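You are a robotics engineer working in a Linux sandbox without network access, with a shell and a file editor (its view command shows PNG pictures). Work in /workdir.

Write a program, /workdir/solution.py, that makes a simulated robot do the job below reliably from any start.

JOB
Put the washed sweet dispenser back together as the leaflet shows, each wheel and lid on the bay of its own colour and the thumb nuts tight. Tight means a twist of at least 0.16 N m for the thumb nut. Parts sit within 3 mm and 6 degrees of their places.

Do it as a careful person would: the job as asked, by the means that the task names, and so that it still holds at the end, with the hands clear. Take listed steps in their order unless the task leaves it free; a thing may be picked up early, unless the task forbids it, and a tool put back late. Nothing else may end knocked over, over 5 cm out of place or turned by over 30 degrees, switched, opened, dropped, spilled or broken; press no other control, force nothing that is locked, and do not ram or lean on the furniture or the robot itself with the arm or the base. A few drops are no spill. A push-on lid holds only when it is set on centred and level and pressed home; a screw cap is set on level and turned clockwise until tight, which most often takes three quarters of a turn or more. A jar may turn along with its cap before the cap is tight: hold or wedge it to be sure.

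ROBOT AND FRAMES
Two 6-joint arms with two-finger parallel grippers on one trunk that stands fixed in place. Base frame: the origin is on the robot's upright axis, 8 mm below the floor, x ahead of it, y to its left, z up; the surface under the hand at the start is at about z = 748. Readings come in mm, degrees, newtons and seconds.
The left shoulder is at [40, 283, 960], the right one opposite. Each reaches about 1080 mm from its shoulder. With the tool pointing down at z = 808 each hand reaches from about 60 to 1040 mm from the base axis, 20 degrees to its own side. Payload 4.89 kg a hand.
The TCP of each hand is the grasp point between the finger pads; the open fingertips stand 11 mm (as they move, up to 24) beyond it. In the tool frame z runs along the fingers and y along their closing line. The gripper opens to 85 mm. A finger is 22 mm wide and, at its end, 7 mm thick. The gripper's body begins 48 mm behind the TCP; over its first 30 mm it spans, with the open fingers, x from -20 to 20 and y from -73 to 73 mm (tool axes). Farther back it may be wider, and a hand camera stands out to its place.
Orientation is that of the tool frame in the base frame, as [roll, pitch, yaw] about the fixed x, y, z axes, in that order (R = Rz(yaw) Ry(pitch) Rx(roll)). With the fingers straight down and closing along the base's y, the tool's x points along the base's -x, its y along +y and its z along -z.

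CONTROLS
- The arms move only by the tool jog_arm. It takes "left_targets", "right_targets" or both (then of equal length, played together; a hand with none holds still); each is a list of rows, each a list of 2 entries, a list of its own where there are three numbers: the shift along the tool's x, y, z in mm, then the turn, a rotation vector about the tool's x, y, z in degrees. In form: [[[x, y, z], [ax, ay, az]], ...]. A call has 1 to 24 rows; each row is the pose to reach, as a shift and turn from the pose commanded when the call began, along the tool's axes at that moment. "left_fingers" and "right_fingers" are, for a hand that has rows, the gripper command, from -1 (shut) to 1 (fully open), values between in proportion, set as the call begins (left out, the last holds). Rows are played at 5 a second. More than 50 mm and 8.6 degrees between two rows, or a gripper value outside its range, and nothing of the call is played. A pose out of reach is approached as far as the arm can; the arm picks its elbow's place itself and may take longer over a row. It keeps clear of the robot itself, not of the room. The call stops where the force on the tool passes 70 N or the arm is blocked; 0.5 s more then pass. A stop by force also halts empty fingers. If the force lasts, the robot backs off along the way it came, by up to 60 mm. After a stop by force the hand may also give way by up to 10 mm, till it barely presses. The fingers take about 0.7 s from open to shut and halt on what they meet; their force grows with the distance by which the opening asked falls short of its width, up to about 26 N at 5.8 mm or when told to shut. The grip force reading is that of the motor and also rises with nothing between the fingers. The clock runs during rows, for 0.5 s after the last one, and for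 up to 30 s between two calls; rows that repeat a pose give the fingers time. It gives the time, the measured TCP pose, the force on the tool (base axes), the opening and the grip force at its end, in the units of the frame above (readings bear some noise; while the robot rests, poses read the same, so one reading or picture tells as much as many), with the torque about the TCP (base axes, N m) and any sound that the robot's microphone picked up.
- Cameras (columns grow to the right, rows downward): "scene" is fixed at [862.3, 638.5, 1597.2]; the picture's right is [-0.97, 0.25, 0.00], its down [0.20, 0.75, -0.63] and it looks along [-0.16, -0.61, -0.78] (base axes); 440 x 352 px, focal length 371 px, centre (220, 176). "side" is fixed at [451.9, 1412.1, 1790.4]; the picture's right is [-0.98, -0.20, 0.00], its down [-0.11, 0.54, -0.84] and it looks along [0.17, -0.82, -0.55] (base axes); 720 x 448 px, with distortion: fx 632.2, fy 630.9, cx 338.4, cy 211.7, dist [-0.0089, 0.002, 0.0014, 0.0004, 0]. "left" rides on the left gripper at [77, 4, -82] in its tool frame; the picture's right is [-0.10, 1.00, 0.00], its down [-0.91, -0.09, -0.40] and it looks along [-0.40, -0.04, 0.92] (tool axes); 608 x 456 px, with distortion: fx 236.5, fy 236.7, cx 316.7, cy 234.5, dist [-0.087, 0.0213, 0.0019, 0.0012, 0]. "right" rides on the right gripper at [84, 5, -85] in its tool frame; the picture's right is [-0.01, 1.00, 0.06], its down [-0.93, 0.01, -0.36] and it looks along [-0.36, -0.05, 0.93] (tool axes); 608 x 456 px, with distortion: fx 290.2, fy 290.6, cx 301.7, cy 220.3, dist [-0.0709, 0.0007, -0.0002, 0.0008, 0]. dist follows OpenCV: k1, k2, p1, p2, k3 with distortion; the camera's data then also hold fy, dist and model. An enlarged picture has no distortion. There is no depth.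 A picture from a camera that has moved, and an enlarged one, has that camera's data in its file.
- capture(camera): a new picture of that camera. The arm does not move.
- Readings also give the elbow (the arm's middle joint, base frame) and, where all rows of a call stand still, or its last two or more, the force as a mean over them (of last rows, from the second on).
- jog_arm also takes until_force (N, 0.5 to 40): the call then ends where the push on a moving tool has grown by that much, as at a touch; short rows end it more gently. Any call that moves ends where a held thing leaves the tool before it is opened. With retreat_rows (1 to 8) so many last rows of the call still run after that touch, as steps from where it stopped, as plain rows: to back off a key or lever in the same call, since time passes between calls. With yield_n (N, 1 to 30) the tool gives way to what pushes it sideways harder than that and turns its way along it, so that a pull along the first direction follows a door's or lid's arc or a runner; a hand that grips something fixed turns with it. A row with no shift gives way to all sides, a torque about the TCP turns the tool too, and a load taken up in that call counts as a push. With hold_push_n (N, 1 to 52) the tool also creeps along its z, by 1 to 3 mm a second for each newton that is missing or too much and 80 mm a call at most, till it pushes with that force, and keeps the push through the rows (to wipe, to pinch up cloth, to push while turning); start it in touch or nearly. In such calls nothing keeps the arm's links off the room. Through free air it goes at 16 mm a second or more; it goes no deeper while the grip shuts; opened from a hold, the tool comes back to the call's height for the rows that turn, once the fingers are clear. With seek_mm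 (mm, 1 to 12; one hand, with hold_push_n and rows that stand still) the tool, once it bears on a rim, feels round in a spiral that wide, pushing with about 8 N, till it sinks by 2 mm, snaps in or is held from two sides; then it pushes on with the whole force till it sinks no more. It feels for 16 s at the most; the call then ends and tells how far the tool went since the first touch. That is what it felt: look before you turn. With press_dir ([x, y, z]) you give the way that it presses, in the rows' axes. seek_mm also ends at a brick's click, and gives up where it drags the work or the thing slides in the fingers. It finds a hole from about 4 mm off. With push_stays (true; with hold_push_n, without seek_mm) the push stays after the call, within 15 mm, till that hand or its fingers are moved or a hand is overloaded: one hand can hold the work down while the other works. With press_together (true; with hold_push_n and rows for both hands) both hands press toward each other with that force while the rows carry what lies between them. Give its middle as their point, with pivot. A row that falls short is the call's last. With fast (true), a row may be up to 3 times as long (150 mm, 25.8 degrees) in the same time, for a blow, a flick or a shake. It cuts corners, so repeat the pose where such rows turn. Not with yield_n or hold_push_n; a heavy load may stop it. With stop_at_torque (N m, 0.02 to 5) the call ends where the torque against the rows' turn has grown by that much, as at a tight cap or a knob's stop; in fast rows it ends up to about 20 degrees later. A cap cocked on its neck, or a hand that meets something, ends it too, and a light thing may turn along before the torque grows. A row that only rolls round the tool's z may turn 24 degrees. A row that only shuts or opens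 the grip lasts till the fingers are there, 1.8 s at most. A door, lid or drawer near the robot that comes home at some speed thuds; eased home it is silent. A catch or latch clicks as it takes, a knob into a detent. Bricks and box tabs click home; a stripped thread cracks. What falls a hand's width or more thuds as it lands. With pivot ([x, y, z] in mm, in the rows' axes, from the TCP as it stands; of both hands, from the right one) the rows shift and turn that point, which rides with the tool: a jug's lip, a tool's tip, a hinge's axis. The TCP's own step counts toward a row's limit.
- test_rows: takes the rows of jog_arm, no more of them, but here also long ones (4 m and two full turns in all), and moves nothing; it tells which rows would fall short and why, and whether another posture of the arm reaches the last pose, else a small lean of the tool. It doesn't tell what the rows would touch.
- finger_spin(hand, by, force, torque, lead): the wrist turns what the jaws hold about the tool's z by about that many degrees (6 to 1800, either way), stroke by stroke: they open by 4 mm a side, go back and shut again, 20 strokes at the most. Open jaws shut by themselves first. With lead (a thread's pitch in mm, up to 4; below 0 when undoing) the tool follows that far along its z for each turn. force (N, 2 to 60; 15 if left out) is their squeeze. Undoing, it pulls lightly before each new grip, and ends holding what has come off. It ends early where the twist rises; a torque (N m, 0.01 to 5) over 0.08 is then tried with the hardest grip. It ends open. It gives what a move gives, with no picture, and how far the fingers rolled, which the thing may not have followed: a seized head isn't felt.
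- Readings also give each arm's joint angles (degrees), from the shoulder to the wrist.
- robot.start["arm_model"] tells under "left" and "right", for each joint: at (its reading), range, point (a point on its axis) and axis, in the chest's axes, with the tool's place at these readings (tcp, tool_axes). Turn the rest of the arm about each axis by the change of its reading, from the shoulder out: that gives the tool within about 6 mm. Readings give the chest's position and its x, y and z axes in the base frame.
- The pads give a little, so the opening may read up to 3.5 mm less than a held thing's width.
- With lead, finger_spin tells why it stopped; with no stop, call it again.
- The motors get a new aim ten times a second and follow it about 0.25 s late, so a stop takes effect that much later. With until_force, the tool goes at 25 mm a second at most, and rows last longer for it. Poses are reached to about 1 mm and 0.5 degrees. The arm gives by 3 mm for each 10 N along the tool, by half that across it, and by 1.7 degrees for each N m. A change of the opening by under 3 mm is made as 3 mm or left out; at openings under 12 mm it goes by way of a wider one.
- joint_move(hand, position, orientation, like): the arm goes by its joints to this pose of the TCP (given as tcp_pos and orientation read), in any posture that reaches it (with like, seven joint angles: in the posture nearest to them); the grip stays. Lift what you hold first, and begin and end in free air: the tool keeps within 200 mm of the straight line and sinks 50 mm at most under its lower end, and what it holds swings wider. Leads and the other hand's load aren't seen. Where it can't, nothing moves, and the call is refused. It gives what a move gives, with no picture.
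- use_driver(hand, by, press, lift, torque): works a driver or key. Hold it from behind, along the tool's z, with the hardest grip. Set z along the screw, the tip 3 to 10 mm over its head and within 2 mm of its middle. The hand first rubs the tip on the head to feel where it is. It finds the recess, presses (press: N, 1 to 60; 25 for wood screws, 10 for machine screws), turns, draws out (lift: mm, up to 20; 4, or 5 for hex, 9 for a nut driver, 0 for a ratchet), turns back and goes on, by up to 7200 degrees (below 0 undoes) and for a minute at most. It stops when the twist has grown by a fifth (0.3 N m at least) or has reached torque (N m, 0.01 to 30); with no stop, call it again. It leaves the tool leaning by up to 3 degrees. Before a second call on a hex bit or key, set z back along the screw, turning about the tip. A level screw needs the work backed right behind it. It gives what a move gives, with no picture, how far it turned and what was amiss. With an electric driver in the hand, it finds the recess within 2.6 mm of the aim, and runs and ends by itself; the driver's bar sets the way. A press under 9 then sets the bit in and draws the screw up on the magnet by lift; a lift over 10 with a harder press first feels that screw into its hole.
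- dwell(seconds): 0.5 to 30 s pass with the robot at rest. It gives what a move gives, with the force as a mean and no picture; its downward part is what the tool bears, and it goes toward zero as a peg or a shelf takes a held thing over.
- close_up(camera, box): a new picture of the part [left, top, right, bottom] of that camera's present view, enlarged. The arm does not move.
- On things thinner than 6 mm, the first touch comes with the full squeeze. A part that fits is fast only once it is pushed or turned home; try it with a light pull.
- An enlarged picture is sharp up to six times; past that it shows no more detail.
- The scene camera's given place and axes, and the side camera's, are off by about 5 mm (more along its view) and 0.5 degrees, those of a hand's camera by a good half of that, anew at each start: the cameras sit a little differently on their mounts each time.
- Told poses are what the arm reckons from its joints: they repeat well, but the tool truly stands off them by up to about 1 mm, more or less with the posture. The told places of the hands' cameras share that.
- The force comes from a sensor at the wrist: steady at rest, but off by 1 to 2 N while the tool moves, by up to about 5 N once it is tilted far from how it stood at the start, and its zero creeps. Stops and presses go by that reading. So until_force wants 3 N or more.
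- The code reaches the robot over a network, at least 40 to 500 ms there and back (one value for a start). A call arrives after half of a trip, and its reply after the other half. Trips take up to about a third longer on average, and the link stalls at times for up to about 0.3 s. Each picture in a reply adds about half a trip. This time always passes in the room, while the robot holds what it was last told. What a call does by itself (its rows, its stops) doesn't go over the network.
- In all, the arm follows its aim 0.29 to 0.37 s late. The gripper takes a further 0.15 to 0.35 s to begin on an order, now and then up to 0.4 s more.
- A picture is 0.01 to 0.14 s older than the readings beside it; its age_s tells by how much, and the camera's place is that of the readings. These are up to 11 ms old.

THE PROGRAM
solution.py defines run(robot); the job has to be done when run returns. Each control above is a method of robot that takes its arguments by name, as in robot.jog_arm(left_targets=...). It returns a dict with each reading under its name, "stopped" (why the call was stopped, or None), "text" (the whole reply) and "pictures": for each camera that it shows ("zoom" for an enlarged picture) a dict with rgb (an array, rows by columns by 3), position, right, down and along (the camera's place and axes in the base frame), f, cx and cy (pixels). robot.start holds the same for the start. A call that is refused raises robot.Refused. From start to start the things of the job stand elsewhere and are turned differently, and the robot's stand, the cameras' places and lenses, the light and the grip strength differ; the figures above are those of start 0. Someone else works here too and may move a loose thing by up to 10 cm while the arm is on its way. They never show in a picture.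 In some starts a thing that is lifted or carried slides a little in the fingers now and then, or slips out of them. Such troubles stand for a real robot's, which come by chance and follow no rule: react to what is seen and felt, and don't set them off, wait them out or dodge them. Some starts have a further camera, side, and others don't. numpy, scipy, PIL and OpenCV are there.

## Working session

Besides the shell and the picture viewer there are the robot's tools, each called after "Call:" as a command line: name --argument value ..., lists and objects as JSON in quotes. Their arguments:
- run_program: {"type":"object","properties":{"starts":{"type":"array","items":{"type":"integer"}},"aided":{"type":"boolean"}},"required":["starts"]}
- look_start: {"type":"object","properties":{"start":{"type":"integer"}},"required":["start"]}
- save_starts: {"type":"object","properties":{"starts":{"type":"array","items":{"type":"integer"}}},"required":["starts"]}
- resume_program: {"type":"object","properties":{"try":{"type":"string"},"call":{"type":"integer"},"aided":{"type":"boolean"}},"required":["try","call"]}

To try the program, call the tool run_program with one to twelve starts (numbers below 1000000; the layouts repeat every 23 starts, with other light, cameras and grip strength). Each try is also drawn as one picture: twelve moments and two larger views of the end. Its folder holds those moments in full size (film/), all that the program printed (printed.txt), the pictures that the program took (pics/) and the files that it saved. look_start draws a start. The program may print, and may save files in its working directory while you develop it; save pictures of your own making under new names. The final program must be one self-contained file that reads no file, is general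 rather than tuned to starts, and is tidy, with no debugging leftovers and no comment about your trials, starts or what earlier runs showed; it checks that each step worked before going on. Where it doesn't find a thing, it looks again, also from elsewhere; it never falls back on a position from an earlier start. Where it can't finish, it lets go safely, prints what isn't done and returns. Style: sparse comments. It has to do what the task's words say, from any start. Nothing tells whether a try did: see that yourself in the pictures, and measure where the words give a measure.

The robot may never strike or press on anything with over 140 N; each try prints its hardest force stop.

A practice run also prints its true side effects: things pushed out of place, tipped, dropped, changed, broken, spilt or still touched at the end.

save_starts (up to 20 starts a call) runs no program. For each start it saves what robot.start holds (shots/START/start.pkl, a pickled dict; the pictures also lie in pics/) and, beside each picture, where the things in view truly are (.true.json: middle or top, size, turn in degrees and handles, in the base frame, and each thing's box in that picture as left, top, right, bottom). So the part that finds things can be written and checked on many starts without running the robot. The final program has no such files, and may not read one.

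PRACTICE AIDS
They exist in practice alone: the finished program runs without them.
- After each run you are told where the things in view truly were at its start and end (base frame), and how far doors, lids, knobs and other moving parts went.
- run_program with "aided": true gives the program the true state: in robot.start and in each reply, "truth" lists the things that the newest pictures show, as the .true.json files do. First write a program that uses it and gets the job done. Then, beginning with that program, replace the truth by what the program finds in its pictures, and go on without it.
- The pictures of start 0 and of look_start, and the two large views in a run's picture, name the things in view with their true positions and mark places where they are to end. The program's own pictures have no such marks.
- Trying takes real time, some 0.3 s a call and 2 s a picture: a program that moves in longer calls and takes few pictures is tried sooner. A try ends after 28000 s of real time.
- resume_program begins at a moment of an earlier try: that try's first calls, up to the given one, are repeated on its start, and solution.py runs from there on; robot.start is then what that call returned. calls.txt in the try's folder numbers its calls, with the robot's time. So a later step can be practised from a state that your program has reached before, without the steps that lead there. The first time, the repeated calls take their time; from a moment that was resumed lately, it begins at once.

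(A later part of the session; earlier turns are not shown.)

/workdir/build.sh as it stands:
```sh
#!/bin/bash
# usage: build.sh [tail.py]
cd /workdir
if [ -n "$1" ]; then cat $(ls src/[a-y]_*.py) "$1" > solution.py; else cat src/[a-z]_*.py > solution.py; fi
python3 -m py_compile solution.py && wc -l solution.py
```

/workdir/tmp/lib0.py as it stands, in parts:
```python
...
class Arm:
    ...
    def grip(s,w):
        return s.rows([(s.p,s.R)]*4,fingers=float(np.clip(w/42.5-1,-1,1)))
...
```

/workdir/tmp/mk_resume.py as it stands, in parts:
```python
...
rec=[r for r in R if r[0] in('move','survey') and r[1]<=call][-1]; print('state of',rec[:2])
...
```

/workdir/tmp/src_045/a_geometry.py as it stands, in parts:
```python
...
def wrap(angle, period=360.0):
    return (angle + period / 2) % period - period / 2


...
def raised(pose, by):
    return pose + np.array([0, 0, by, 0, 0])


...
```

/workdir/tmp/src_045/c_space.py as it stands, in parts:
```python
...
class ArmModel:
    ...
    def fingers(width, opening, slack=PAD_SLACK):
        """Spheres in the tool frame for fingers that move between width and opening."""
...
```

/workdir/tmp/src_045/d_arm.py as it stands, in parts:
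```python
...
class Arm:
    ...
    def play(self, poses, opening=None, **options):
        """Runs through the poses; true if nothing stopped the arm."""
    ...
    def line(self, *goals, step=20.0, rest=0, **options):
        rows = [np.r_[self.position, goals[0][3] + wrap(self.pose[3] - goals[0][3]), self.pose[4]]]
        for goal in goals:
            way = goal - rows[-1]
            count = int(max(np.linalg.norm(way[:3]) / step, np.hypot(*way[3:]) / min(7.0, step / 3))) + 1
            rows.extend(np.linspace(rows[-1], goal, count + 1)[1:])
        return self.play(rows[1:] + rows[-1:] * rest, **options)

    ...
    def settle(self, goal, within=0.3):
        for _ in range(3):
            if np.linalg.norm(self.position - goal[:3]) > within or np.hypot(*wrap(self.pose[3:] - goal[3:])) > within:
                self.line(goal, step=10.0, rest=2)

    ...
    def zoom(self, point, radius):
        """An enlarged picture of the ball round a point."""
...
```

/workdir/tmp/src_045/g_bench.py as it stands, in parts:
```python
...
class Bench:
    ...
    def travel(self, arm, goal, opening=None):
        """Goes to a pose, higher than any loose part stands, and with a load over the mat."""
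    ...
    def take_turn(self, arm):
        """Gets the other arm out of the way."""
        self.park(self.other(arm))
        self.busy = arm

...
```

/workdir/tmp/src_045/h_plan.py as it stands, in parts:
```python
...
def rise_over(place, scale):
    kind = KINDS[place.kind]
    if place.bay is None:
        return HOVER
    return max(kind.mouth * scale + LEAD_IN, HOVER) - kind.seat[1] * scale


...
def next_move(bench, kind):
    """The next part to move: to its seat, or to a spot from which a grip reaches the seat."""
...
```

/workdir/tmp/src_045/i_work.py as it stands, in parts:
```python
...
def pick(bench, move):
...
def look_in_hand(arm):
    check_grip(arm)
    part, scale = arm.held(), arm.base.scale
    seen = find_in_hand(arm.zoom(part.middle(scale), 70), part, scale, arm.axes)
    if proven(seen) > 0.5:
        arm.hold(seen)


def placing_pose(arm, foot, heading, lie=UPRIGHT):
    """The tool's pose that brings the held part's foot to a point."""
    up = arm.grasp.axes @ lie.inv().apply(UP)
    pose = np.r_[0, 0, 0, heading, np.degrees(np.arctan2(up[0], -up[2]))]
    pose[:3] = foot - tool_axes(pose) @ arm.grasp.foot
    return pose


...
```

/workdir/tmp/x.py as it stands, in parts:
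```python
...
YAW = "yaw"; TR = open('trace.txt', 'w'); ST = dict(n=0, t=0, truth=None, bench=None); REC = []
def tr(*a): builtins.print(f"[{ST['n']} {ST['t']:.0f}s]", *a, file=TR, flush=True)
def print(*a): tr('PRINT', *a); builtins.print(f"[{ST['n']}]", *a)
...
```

```bash
cd /workdir; cat tmp/mk_resume.py; cat > tmp/b_land.py <<'EOF'
def go(b, robot):
    def yaws(arm, p):
        arm.zoom(p, 170); T = ST['truth']; T = T['things'] if isinstance(T, dict) else T
        return [min((t for t in T if k in t['name'] and 'lid' not in t['name']), key=lambda t: np.linalg.norm(np.array(t['centre'])[:2] - p[:2]))[YAW] for k in ('wheel', 'hopper')]
    m = next_move(b, 'hopper'); arm, goal = m.arm, m.goal
    b.take_turn(arm); pick(b, m); h0 = goal.yaw + m.grip[3]
    b.travel(arm, raised(placing_pose(arm, goal.foot, h0), rise_over(goal, b.scale))); look_in_hand(arm)
    arm.settle(raised(placing_pose(arm, goal.foot, h0), rise_over(goal, b.scale)))
    arm.line(raised(placing_pose(arm, goal.foot, h0), 25), step=10, until_force=7, rest=2)
    w, h = yaws(arm, goal.foot); rng = np.random.default_rng(1)
    for i in range(30):
        step, force = ((10, 7), (1, 7), (0.7, 3))[i % 3]
        hd = h0 + wrap(arm.pose[3] + w - h - h0, 30) + rng.uniform(-3, 3)
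        pose = placing_pose(arm, goal.foot, hd); turn = wrap(hd - arm.pose[3])
        arm.line(raised(pose, 25 if step == 10 else 6), rest=2)
        arm.line(raised(pose, -5), step=step, until_force=force)
        w1, h1 = yaws(arm, goal.foot); z = arm.position[2] - pose[2]; g = arm.grasp
        arm.fingers(arm.held_width + 10); arm.play([arm.pose] * 10)
        arm.fingers(0); arm.grasp = g; arm.line(raised(pose, 25), rest=2)
        w2, h2 = yaws(arm, goal.foot)
        tr('LAND', step, force, f'rel {wrap(h + turn - w, 30):.0f} z {z:.1f} touch {wrap(w1 - w):.0f} {wrap(h1 - h - turn):.0f} release {wrap(w2 - w1):.0f} {wrap(h2 - h1):.0f}')
        w, h = w2, h2
EOF
python3 tmp/mk_resume.py runs/050_start199 229 tmp/b_land.py; python3 -c "
import pickle
r=pickle.load(open('/workdir/runs/050_start199/rec.pkl','rb')); T=[x for x in r if x[0]=='truth'][-1][2]; print(type(T), (T['things'] if isinstance(T,dict) else T)[:2])"
```

```text
# usage: mk_resume.py RUNDIR CALL body.py   (body defines go(bench, robot); default: carry on with the job)
import sys,pickle,base64,subprocess,re,zlib
run,call=sys.argv[1],int(sys.argv[2])
R=pickle.load(open(f'/workdir/runs/{run}/rec.pkl','rb'))
st=[r[2] for r in R if r[0]=='start' and 'arm_model' in r[2]]
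if st: st=st[0]
else:
    st=pickle.load(open(f"/workdir/shots/{run.split('start')[1]}/start.pkl",'rb'))
    st={k: ({c: {a: b for a, b in p.items() if a != 'rgb'} for c, p in v.items()} if k == 'pictures' else v) for k, v in st.items()}
st.pop('truth',None)
rec=[r for r in R if r[0] in('move','survey') and r[1]<=call][-1]; print('state of',rec[:2])
blob=base64.b64encode(zlib.compress(pickle.dumps((st,rec[2])))).decode()
body=open(sys.argv[3]).read() if len(sys.argv)>3 else '''def go(b, robot):
    try: return assemble(b)
    except Trouble as e: print('resumed:', e)
    Bench.__init__ = lambda s, r: s.__dict__.update(b.__dict__); plain_run(robot)
'''
open('/workdir/tmp/x_resume.py','w').write(open('/workdir/tmp/x_trace.py').read()+f'''
import base64, zlib
def resumed(robot):
    st, S = pickle.loads(zlib.decompress(base64.b64decode("{blob}")))
    REC[0] = ('start', 0, st); ST['n'] = {call}
    now = robot.start; robot.start = st
    b = Bench.__new__(Bench); b.robot, b.rng = robot, np.random.default_rng(0)
    b.arms = [Arm(robot, s) for s in ('right', 'left')]
    b.parts = [Part(**p) for p in S['parts']]; b.clutter, b.colours, b.surveyed, b.busy, b.room_views = S['clutter'], S['colours'], True, None, []
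    b.base, b.mat, b.leaflet = (Frame(*S[k]) for k in ('base', 'mat', 'leaflet')); b.lane = []; b.room_views = [0]; b.__dict__.update(S.get('more', dict(doubts=[], inspected=set(STEPS[:5]), tight=set())))
    for a in b.arms:
        a.read(now); a.slip, a.base = S['arms'][a.side][0], Frame(*S['arms'][a.side][1])
    b.busy = min(b.arms, key=lambda a: a.position[2]); ST['bench'] = b
    go(b, robot)
'''+body)
subprocess.run(['/workdir/build.sh','tmp/x_resume.py'])
<class 'list'> [{'name': 'catch cup', 'centre': [650.0, 140.0, 761.0], 'size': [44.0, 43.0, 33.0], 'yaw': 60.0, 'tilt': 0, 'foot_top_z': [744.0, 778.0]}, {'name': 'spout', 'centre': [656.0, 122.0, 800.0], 'size': [30.0, 35.0, 31.0], 'yaw': -158.0, 'tilt': 5, 'foot_top_z': [783.0, 817.0]}]Traceback (most recent call last):
  File "/workdir/tmp/mk_resume.py", line 4, in <module>
    R=pickle.load(open(f'/workdir/runs/{run}/rec.pkl','rb'))
                  ~~~~^^^^^^^^^^^^^^^^^^^^^^^^^^^^^^^^^^^^^
FileNotFoundError: [Errno 2] No such file or directory: '/workdir/runs/runs/050_start199/rec.pkl'
```

```bash
cd /workdir; ./build.sh; cmp solution.py tmp/solution_045.py && echo same; wc solution.py; awk 'length>120' solution.py | wc -l; ls runs | tail -30; cat tmp/b_land.py
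```

```text
2198 solution.py
same
  2198  13399 108711 solution.py
0
042_start208
042_start212
044_start195
045_start193
045_start197
045_start201
045_start202
045_start211
045_start230
046_start191
046_start194
046_start200
046_start203
046_start213
046_start228
047_start193
047_start194
048_start194
048_start200
049_start192
049_start196
049_start199
049_start204
049_start206
049_start209
049_start210
049_start231
050_start192
050_start199
050_start231
def go(b, robot):
    def yaws(arm, p):
        arm.zoom(p, 170); T = ST['truth']; T = T['things'] if isinstance(T, dict) else T
        return [min((t for t in T if k in t['name'] and 'lid' not in t['name']), key=lambda t: np.linalg.norm(np.array(t['centre'])[:2] - p[:2]))[YAW] for k in ('wheel', 'hopper')]
    m = next_move(b, 'hopper'); arm, goal = m.arm, m.goal
    b.take_turn(arm); pick(b, m); h0 = goal.yaw + m.grip[3]
    b.travel(arm, raised(placing_pose(arm, goal.foot, h0), rise_over(goal, b.scale))); look_in_hand(arm)
    arm.settle(raised(placing_pose(arm, goal.foot, h0), rise_over(goal, b.scale)))
    arm.line(raised(placing_pose(arm, goal.foot, h0), 25), step=10, until_force=7, rest=2)
    w, h = yaws(arm, goal.foot); rng = np.random.default_rng(1)
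    for i in range(30):
        step, force = ((10, 7), (1, 7), (0.7, 3))[i % 3]
        hd = h0 + wrap(arm.pose[3] + w - h - h0, 30) + rng.uniform(-3, 3)
        pose = placing_pose(arm, goal.foot, hd); turn = wrap(hd - arm.pose[3])
        arm.line(raised(pose, 25 if step == 10 else 6), rest=2)
        arm.line(raised(pose, -5), step=step, until_force=force)
        w1, h1 = yaws(arm, goal.foot); z = arm.position[2] - pose[2]; g = arm.grasp
        arm.fingers(arm.held_width + 10); arm.play([arm.pose] * 10)
        arm.fingers(0); arm.grasp = g; arm.line(raised(pose, 25), rest=2)
        w2, h2 = yaws(arm, goal.foot)
        tr('LAND', step, force, f'rel {wrap(h + turn - w, 30):.0f} z {z:.1f} touch {wrap(w1 - w):.0f} {wrap(h1 - h - turn):.0f} release {wrap(w2 - w1):.0f} {wrap(h2 - h1):.0f}')
        w, h = w2, h2
```

```bash
cd /workdir; cat tmp/mk_resume.py; cat tmp/x_trace.py; cat build.sh; ls src; ls runs/049_start231 runs/050_start199; grep -n "def sink" -A60 solution.py | head -150
```

```text
# usage: mk_resume.py RUNDIR CALL body.py   (body defines go(bench, robot); default: carry on with the job)
import sys,pickle,base64,subprocess,re,zlib
run,call=sys.argv[1],int(sys.argv[2])
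R=pickle.load(open(f'/workdir/runs/{run}/rec.pkl','rb'))
st=[r[2] for r in R if r[0]=='start' and 'arm_model' in r[2]]
if st: st=st[0]
else:
    st=pickle.load(open(f"/workdir/shots/{run.split('start')[1]}/start.pkl",'rb'))
    st={k: ({c: {a: b for a, b in p.items() if a != 'rgb'} for c, p in v.items()} if k == 'pictures' else v) for k, v in st.items()}
st.pop('truth',None)
rec=[r for r in R if r[0] in('move','survey') and r[1]<=call][-1]; print('state of',rec[:2])
blob=base64.b64encode(zlib.compress(pickle.dumps((st,rec[2])))).decode()
body=open(sys.argv[3]).read() if len(sys.argv)>3 else '''def go(b, robot):
    try: return assemble(b)
    except Trouble as e: print('resumed:', e)
    Bench.__init__ = lambda s, r: s.__dict__.update(b.__dict__); plain_run(robot)
'''
open('/workdir/tmp/x_resume.py','w').write(open('/workdir/tmp/x_trace.py').read()+f'''
import base64, zlib
def resumed(robot):
    st, S = pickle.loads(zlib.decompress(base64.b64decode("{blob}")))
    REC[0] = ('start', 0, st); ST['n'] = {call}
    now = robot.start; robot.start = st
    b = Bench.__new__(Bench); b.robot, b.rng = robot, np.random.default_rng(0)
    b.arms = [Arm(robot, s) for s in ('right', 'left')]
    b.parts = [Part(**p) for p in S['parts']]; b.clutter, b.colours, b.surveyed, b.busy, b.room_views = S['clutter'], S['colours'], True, None, []
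    b.base, b.mat, b.leaflet = (Frame(*S[k]) for k in ('base', 'mat', 'leaflet')); b.lane = []; b.room_views = [0]; b.__dict__.update(S.get('more', dict(doubts=[], inspected=set(STEPS[:5]), tight=set())))
    for a in b.arms:
        a.read(now); a.slip, a.base = S['arms'][a.side][0], Frame(*S['arms'][a.side][1])
    b.busy = min(b.arms, key=lambda a: a.position[2]); ST['bench'] = b
    go(b, robot)
'''+body)
subprocess.run(['/workdir/build.sh','tmp/x_resume.py'])


# ---- dev tracing
import time, re, pickle, traceback, builtins
np.set_printoptions(suppress=True, linewidth=200, precision=1)
YAW = "yaw"; TR = open('trace.txt', 'w'); ST = dict(n=0, t=0, truth=None, bench=None); REC = []
def tr(*a): builtins.print(f"[{ST['n']} {ST['t']:.0f}s]", *a, file=TR, flush=True)
def print(*a): tr('PRINT', *a); builtins.print(f"[{ST['n']}]", *a)
USUAL = ('time_s', 'tcp_pos', 'orientation', 'contact_force', 'mean force', 'wrist_torque', 'width', 'gripper_force', 'joint angles', 'elbow', 'chest', 'truth', 'picture', 'joints allow')
class Spy:
    def __init__(s, r): s.r, s.start, s.Refused = r, r.start, r.Refused
    def __getattr__(s, name):
        def call(**kw):
            ST['n'] += 1
            rep = getattr(s.r, name)(**kw); ST['t'] = rep.get('time_s', ST['t'])
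            if rep.get('truth') and name == 'close_up': ST['truth'] = rep['truth']
            odd = [l for l in rep.get('text', '').split('\n') if l.strip() and not any(u in l.split(':')[0] for u in USUAL)]
            if name not in ('close_up', 'capture'):
                side = kw.get('hand') or ('left' if 'left_targets' in kw else 'right')
                if ST.get('strokes'): tr('   TW', side[0], round(rep[side + '_orientation'][2]), rep[side + '_wrist_torque'][2], np.array(rep[side + '_contact_force']), rep[side + '_width'], ' | '.join(odd)[:60])
                elif odd or 'until_force' in kw or name != 'jog_arm' or side + '_fingers' in kw:
                    tr('  ', name, side[0], np.array(rep[side + '_tcp_pos']), 'F', np.array(rep[side + '_contact_force']), 'w', rep[side + '_width'], ' | '.join(odd)[:330])
            return rep
        return call
def near_truth(p, scale):
    T = ST['truth']
    if not T: return ''
    T = T['things'] if isinstance(T, dict) else T
    t = min(T, key=lambda t: np.linalg.norm(np.array(t['centre']) - p.middle(scale)))
    d = p.middle(scale) - t['centre']
    return f"err {d} tilt {t.get('tilt')} dyaw {wrap(p.yaw - t[YAW] - 90, 360 if p.fallen else 30):.1f}" if np.linalg.norm(d) < 25 else ''
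def spy(name, before=None, after=None, owner=None):
    f = getattr(owner, name) if owner else globals()[name]
    def g(*a, **k):
        if before: before(*a, **k)
        r = f(*a, **k)
        if after: after(r, *a, **k)
        return r
    setattr(owner, name, g) if owner else globals().__setitem__(name, g)
def flat(p): return dict(kind=p.kind, foot=p.foot.copy(), yaw=p.yaw, colour=p.colour, score=p.score, bay=p.bay, lie=p.lie, astray=p.astray)
def state(b):
    fr = lambda f: f and (f.origin, f.yaw, f.scale)
    return dict(parts=[flat(p) for p in b.parts], base=fr(b.base), mat=fr(b.mat), leaflet=fr(b.leaflet), clutter=b.clutter, colours=b.colours, more=dict(doubts=[], tight=set(b.tight)),
                arms={a.side: (a.slip, fr(a.base), a.pose, a.width) for a in b.arms})
def on_move(b, m):
    REC.append(('move', ST['n'], state(b)))
    tr(f"MOVE {m.part.kind} {m.part.colour} {m.part.foot} -> {m.goal and (m.goal.bay, m.goal.foot.round().tolist())} {m.arm.side} grip {m.grip} cost {m.cost:.0f}")
spy('carry_out', on_move)
def on_hand(r, view, part, scale, axes):
    REC.append(('hand', ST['n'], flat(part), flat(r), scale, axes, np.packbits(view.hidden), view.origin, view.axes))
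    tr('  in hand', part.kind, f'{r.score:.2f}', (r.middle(scale) - part.middle(scale)) @ axes, Rotation.from_matrix(axes.T @ r.axes @ part.axes.T @ axes).as_rotvec(degrees=True), near_truth(r, scale))
spy('find_in_hand', after=on_hand)
def on_settle(r, view, part, scale, reach, *a):
    if reach > 3.5: tr('  seen', part.kind, f'{r.score:.2f}', r.foot - part.foot, near_truth(r, scale))
spy('settle_on', after=on_settle)
def on_lower(r, b, arm, goal, *a):
    h = arm.held(); tr('  down', goal.kind, (h.foot - goal.foot) @ turned(b.base.yaw))
spy('lower', after=on_lower)
def on_survey(r, b, *a, **k):
    ST['bench'] = b; REC.append(('survey', ST['n'], state(b)))
    tr('SURVEY', len(b.parts), b.base, f'leaflet {b.leaflet.scale:.2f}', ' '.join(f"{p.kind[0]}{p.score:.2f}" for p in b.parts if p.bay is None))
spy('survey', after=on_survey, owner=Bench)
spy('zoom', after=lambda r, a, *k: REC.append(('zoom', ST['n'], a.side, a.pose.copy(), a.width)), owner=Arm)
spy('tighten_by_strokes', lambda *a: ST.update(strokes=1), lambda r, *a: (ST.update(strokes=0), tr('STROKES', r)))
plain_run = run
def run(robot):
    REC.append(('start', 0, {k: ({c: {a: b for a, b in p.items() if a != 'rgb'} for c, p in v.items()} if k == 'pictures' else v) for k, v in robot.start.items()}))
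    try: (resumed if 'resumed' in globals() else plain_run)(Spy(robot))
    except Exception: print(traceback.format_exc()[-700:])
    finally:
        tr('cpu', time.process_time()); pickle.dump(REC, open('rec.pkl', 'wb')); b = ST['bench']
        if b: builtins.print('rods', [b.base.at([ROD_X, bay_y(i), 0])[:2].round().tolist() for i in range(3)], 'yaw', round(wrap(b.base.yaw - 90)), 'z', [round(seat_of(k, 0, b.base).middle(b.scale)[2]) for k in STEPS])
def on_exam(r, b, arm, spot, kinds):
    REC.append(('exam', ST['n'], spot, kinds, ST['truth']))
    tr('  EXAM', spot, kinds, [(p.kind, round(tip_of(p.lie)), round(p.yaw), f'{p.score:.2f}', near_truth(p, b.scale)) for p in r])
spy('examine', after=on_exam, owner=Bench)
def on_astray(r, views, kind, scale, *a):
    b = ST['bench']; REC.append(('astray', ST['n'], kind, flat(r), state(b), ST['truth']))
    tr('  ASTRAY', kind, f'{r.score:.2f}', b.base.local(r.middle(scale)), 'tilt', round(np.degrees(np.arccos(r.axes[2, 2]))), near_truth(r, scale))
spy('find_astray', after=on_astray)
#!/bin/bash
# usage: build.sh [tail.py]
cd /workdir
if [ -n "$1" ]; then cat $(ls src/[a-y]_*.py) "$1" > solution.py; else cat src/[a-z]_*.py > solution.py; fi
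python3 -m py_compile solution.py && wc -l solution.py
a_geometry.py
b_views.py
c_space.py
d_arm.py
e_fit.py
f_parts.py
g_bench.py
h_plan.py
i_work.py
j_nuts.py
k_gather.py
y_run.py
runs/049_start231:
calls.txt
film
film.png
pics
printed.txt
solution.py

runs/050_start199:
calls.txt
film
film.png
pics
printed.txt
rec.pkl
solution.py
trace.txt
1863:def sink(arm, *way):
1864-    """Goes down the way till the held part bears, and makes room for what pushes it aside."""
1865-    calm, bottom = arm.force, way[-1][2]
1866-    arm.line(*way, step=10, until_force=7)
1867-    for _ in range(4):
1868-        depth = arm.position[2] - bottom
1869-        if depth < OVERRUN + 1.5 or arm.grasp is None:
1870-            break
1871-        here = arm.pose + np.r_[0.2 * (arm.force - calm)[:2], 0, 0, 0]
1872-        arm.line(here, raised(here, -depth), step=10, until_force=9)
1873-        if arm.position[2] - bottom > depth - 1:
1874-            break
1875-    check_grip(arm)
1876-
1877-
1878-def lower(bench, arm, goal, heading):
1879-    """Sets the held part down by touch, till it stops at the goal's height."""
1880-    scale, kind = bench.scale, KINDS[goal.kind]
1881-    ahead, left, _ = np.c_[turned(arm.base.yaw).T, np.zeros((3, 2))]
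1882-    rise, fitted = rise_over(goal, scale), goal.kind if goal.bay is not None else None
1883-    bench.travel(arm, raised(placing_pose(arm, goal.foot, heading, goal.lie), rise))
1884-    for forward, aside in RETRY_SHIFTS:
1885-        look_in_hand(arm)
1886-        pose = placing_pose(arm, goal.foot, heading, goal.lie) + forward * ahead + aside * left
1887-        above, way = raised(pose, rise), []
1888-        if fitted == "spout":  # its plate has to pass the block's edge before the rail takes it
1889-            mouth = (kind.mouth - kind.seat[1]) * scale
1890-            above, way = above - 1.8 * ahead, [raised(pose, mouth - 3) - 1.8 * ahead, raised(pose, mouth - 10)]
1891-        if fitted == "nut":
1892-            pose = raised(pose, THREAD_RUN)
1893-        arm.settle(above)
1894-        sink(arm, *way, raised(pose, -OVERRUN * (3 if arm.grasp.astray else 1)))
1895-        short = 0.0 if arm.grasp.astray else arm.position[2] - pose[2]
1896-        if 0.8 - OVERRUN < short < DEPTH_PLAY.get(fitted, 2.8) and (fitted != "nut" or catch_thread(bench, arm)):
1897-            return
1898-        arm.line(raised(arm.pose, above[2] - arm.position[2]), step=10, rest=1, until_force=20)
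1899-    raise Trouble(f"the {goal.kind} did not go into its place")
1900-
1901-
1902-def laid(arm, goal, axes):
1903-    """The goal with the held part's colour, and with its yaw at these axes of the tool."""
1904-    yaw = heading_of(axes @ arm.grasp.axes @ goal.lie.inv().apply([1, 0, 0]))
1905-    return replace(goal, yaw=yaw, colour=arm.grasp.colour)
1906-
1907-
1908-def let_go(bench, arm, goal):
1909-    bench.parts.append(laid(arm, goal, arm.axes))
1910-    arm.grasp = None
1911-    arm.fingers(arm.held_width + RELEASE_PLAY)
1912-    arm.rise()
1913-
1914-
1915-def set_aside(bench, arm, lie=None):
1916-    """Sets the held part on a handy spot of the mat, turned so that a fallen one can be tipped further."""
1917-    look_in_hand(arm)
1918-    if lie is None:
1919-        lie = max(LIES[arm.grasp.kind], key=lambda lie: lie.apply(UP @ arm.held().axes)[2])
1920-        lie = lie if lie.apply(UP @ arm.held().axes)[2] > 0.95 else arm.held().lie
1921-    kind, scale, room = arm.grasp.kind, bench.scale, bench.obstacles(arm)
1922-    room.floor -= 12 if arm.grasp.astray else 4  # the part may have slid in the fingers
1923-    hand, here = arm.model.hand(arm.width, arm.width + PICK_PLAY), arm.model.unwound(arm.pose)
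```

```bash
cd /workdir; cat tmp/sheet.py
```

```text
import sys,glob,cv2,numpy as np
d='/workdir/runs/'+sys.argv[1]; ims=[]
for n in sys.argv[2:]:
    f=glob.glob(f'{d}/pics/{n}_*.png')[0]; im=cv2.resize(cv2.imread(f),(480,360),interpolation=cv2.INTER_AREA); cv2.putText(im,n,(5,20),0,.6,(0,255,255),2); ims.append(im)
while len(ims)%3: ims.append(0*ims[0])
cv2.imwrite('/workdir/a.png',np.vstack([np.hstack(ims[i:i+3]) for i in range(0,len(ims),3)]))
```

```bash
cd /workdir; python3 tmp/mk_resume.py 050_start199 229 tmp/b_land.py; grep -n "MOVE" runs/050_start199/trace.txt | cut -c1-150
```

```text
2314 solution.py
state of ('move', 229)
2:[51 103s] MOVE cup None [609.2 277.3 736. ] -> (2, [573.0, 107.0, 744.0]) left grip [ -0.4   1.1  41.2 110.   -6. ] cost 1
14:[69 172s] MOVE cup None [583.  -96.7 736. ] -> (1, [650.0, 139.0, 744.0]) left grip [ -0.4   1.1  41.2 110.   -6. ] cost 1
24:[85 212s] MOVE cup None [393.3  29.  736. ] -> (0, [727.0, 171.0, 744.0]) left grip [ 0.2  1.2 41.2 80.  -6. ] cost 1
34:[101 246s] MOVE spout None [677.3 259.1 736. ] -> (1, [655.0, 126.0, 784.0]) left grip [ -2.8   0.   32.8 180.  -12. ] cost 7
45:[118 277s] MOVE spout None [527.4 227.8 736. ] -> (2, [578.0, 95.0, 784.0]) left grip [ -2.8   0.   32.8 180.  -12. ] cost 7
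55:[134 306s] MOVE spout None [853.9 338.1 736. ] -> (None, [326.0, 73.0, 736.0]) left grip [  2.8   0.   32.8   0.  -12. ] cost 9
65:[149 344s] MOVE spout None [326.  73. 736.] -> (0, [732.0, 158.0, 784.0]) left grip [ -2.8   0.   32.8 180.  -12. ] cost 8
76:[167 384s] MOVE wheel yellow [785.9 390.4 736. ] -> (1, [677.0, 74.0, 818.0]) left grip [  4.1   2.3  25.5 210.   30. ] cost 8
92:[187 430s] MOVE wheel red [449.1  70.5 736. ] -> (0, [754.0, 105.0, 818.0]) left grip [  4.6  -0.8  25.5 170.   30. ] cost 9
106:[207 471s] MOVE wheel green [1037.3  127.2  736. ] -> (2, [600.0, 42.0, 818.0]) left grip [ -0.8   4.6  25.5 280.   30. ] cost 15
120:[229 519s] MOVE hopper None [791.5 257.5 736. ] -> (1, [677.0, 74.0, 835.0]) left grip [  0.    0.   80.5 200.    0. ] cost 1
131:[246 559s] MOVE hopper None [762.6  -0.9 736. ] -> (2, [600.0, 42.0, 835.0]) left grip [  0.    0.   80.5 260.    0. ] cost 1
142:[263 596s] MOVE hopper None [850.2 148.7 736. ] -> (0, [754.0, 105.0, 835.0]) left grip [  0.    0.   80.5 140.    0. ] cost 1
```

View /workdir/runs/049_start231/film.png

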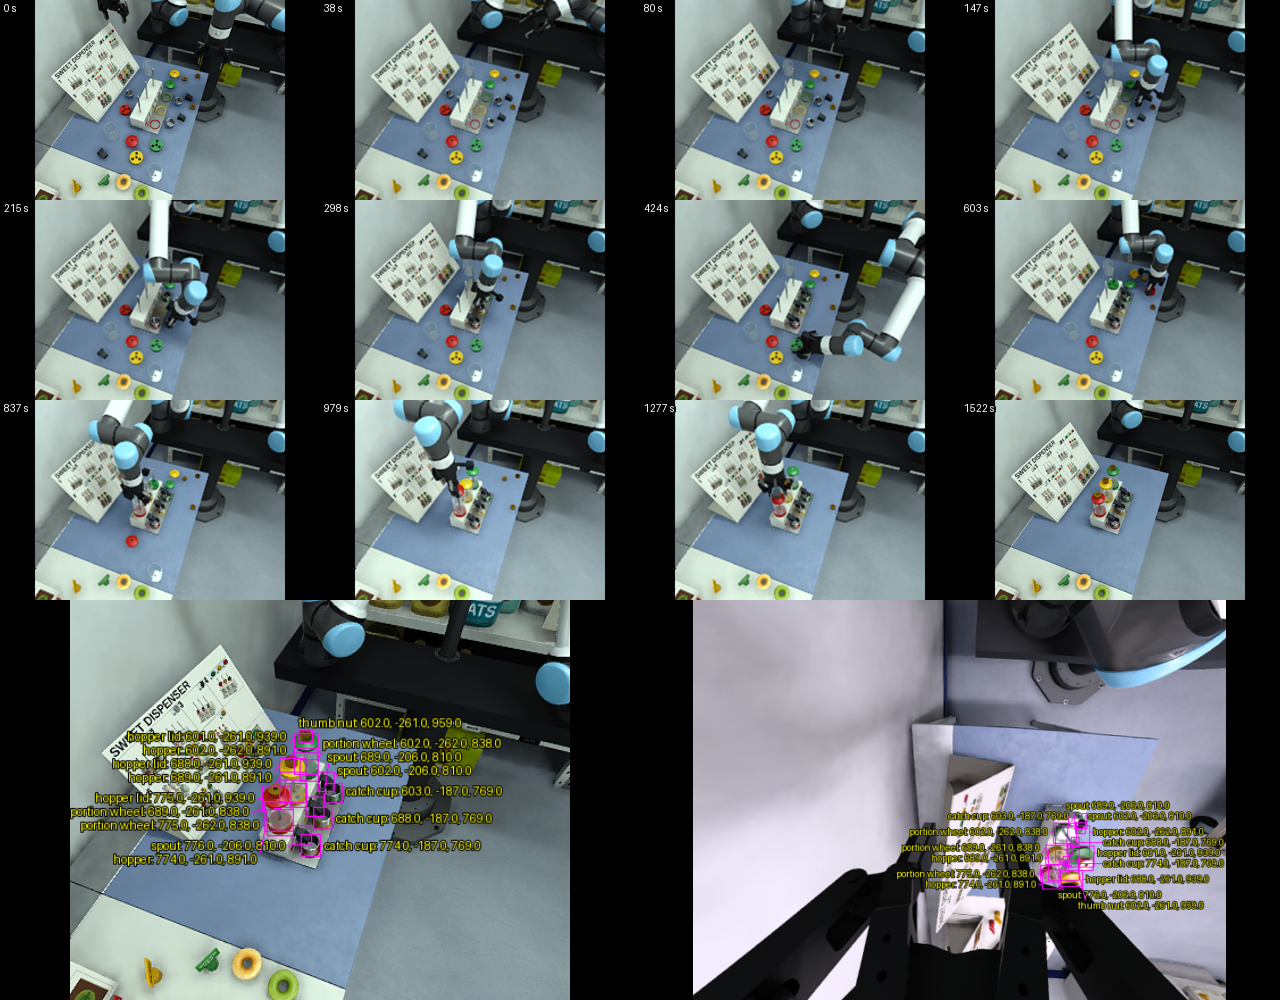

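Call:
resume_program --try "050_start199" --call 229 --aided true

```text
start 199: the program ran to its end; ended at 936 s after 285 calls; force stops 0; side effects: sd hopper0 is still touched; picture: runs/051_start199/film.png
truly, at the start (base frame, mm): catch cup middle [583.0, -97.0, 753.0], turned 57.0 degrees; spout middle [681.0, 254.0, 752.0], turned -144.0 degrees; portion wheel middle [450.0, 70.0, 745.0], turned -82.0 degrees; hopper middle [792.0, 257.0, 778.0], turned 83.0 degrees; hopper lid middle [690.0, 345.0, 748.0], turned -82.0 degrees; catch cup middle [610.0, 277.0, 753.0], turned 94.0 degrees; spout middle [858.0, 342.0, 752.0], turned -34.0 degrees; portion wheel middle [787.0, 390.0, 745.0], turned -170.0 degrees; hopper middle [763.0, -2.0, 778.0], turned 78.0 degrees; hopper lid middle [887.0, 69.0, 748.0], turned -106.0 degrees; catch cup middle [394.0, 29.0, 753.0], turned 64.0 degrees; spout middle [531.0, 223.0, 752.0], turned -146.0 degrees; portion wheel middle [1037.0, 127.0, 745.0], turned -70.0 degrees; hopper middle [851.0, 148.0, 778.0], turned -30.0 degrees; hopper lid middle [425.0, -63.0, 748.0], turned 81.0 degrees; thumb nut middle [653.0, -82.0, 744.0], turned -92.0 degrees
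truly, at the end (base frame, mm): catch cup middle [650.0, 140.0, 761.0], turned 60.0 degrees; spout middle [656.0, 122.0, 800.0], turned -158.0 degrees; portion wheel middle [753.0, 106.0, 827.0], turned -37.0 degrees; hopper middle [677.0, 74.0, 898.0], turned 129.0 degrees; hopper lid middle [690.0, 345.0, 748.0], turned -82.0 degrees; catch cup middle [573.0, 108.0, 761.0], turned 96.0 degrees; spout middle [734.0, 154.0, 800.0], turned -158.0 degrees; portion wheel middle [677.0, 73.0, 827.0], turned -174.0 degrees; hopper middle [763.0, -2.0, 778.0], turned 78.0 degrees; hopper lid middle [887.0, 69.0, 748.0], turned -106.0 degrees; catch cup middle [727.0, 170.0, 761.0], turned 96.0 degrees; spout middle [580.0, 91.0, 800.0], turned -158.0 degrees; portion wheel middle [600.0, 42.0, 827.0], turned 81.0 degrees; hopper middle [851.0, 148.0, 778.0], turned -30.0 degrees; hopper lid middle [425.0, -63.0, 748.0], turned 81.0 degrees; thumb nut middle [653.0, -82.0, 744.0], turned -92.0 degrees
rods [[754.0, 105.0], [677.0, 74.0], [600.0, 42.0]] yaw -158 z [761, 800, 827, 877, 923, 942]
```

```bash
cd /workdir; ./build.sh; grep LAND runs/051_start199/trace.txt | cut -d' ' -f3- | sort -s -k2,2; cat runs/051_start199/printed.txt | head
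```

```text
2198 solution.py
LAND 0.7 3 rel -2 z 1.4 touch 0 0 release -2 0
LAND 0.7 3 rel -0 z 1.5 touch 0 0 release -5 -3
LAND 0.7 3 rel 0 z 2.9 touch 0 -0 release -3 -1
LAND 0.7 3 rel 0 z 2.5 touch 0 -0 release 0 2
LAND 0.7 3 rel -1 z 2.7 touch 0 0 release 2 1
LAND 0.7 3 rel -1 z 2.4 touch 0 -0 release 0 0
LAND 0.7 3 rel 2 z 3.2 touch 0 0 release 0 0
LAND 0.7 3 rel 3 z 2.5 touch 0 0 release 0 -1
LAND 0.7 3 rel 0 z 2.7 touch 0 -0 release -2 7
LAND 0.7 3 rel 3 z 3.3 touch 0 0 release 0 0
LAND 1 7 rel 3 z 1.2 touch 0 -1 release 0 1
LAND 1 7 rel -1 z 1.1 touch 0 0 release 0 0
LAND 1 7 rel -1 z 2.3 touch 0 1 release 1 1
LAND 1 7 rel 2 z 2.2 touch 0 -1 release -8 18
LAND 1 7 rel 2 z 2.0 touch 0 -1 release 0 11
LAND 1 7 rel -2 z 2.2 touch 0 0 release 0 0
LAND 1 7 rel -1 z 3.0 touch -1 0 release 1 -1
LAND 1 7 rel -0 z 2.4 touch 0 0 release 0 0
LAND 1 7 rel 1 z 3.2 touch 0 -0 release -1 0
LAND 1 7 rel -2 z 2.8 touch -5 0 release 0 1
LAND 10 7 rel 0 z 1.2 touch 0 -0 release 1 0
LAND 10 7 rel 3 z 1.7 touch 0 0 release 0 -1
LAND 10 7 rel 2 z 1.8 touch 0 0 release 0 0
LAND 10 7 rel -3 z 2.5 touch 0 -0 release 10 -1
LAND 10 7 rel -1 z 1.9 touch 0 0 release -2 5
LAND 10 7 rel -0 z 2.0 touch 0 -1 release 0 -4
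LAND 10 7 rel -2 z 2.6 touch 0 -0 release -3 0
LAND 10 7 rel -1 z 3.0 touch 0 0 release 0 -1
LAND 10 7 rel 3 z 3.0 touch 0 0 release 0 0
LAND 10 7 rel -1 z 3.1 touch 0 0 release 1 -5
rods [[754.0, 105.0], [677.0, 74.0], [600.0, 42.0]] yaw -158 z [761, 800, 827, 877, 923, 942]
```

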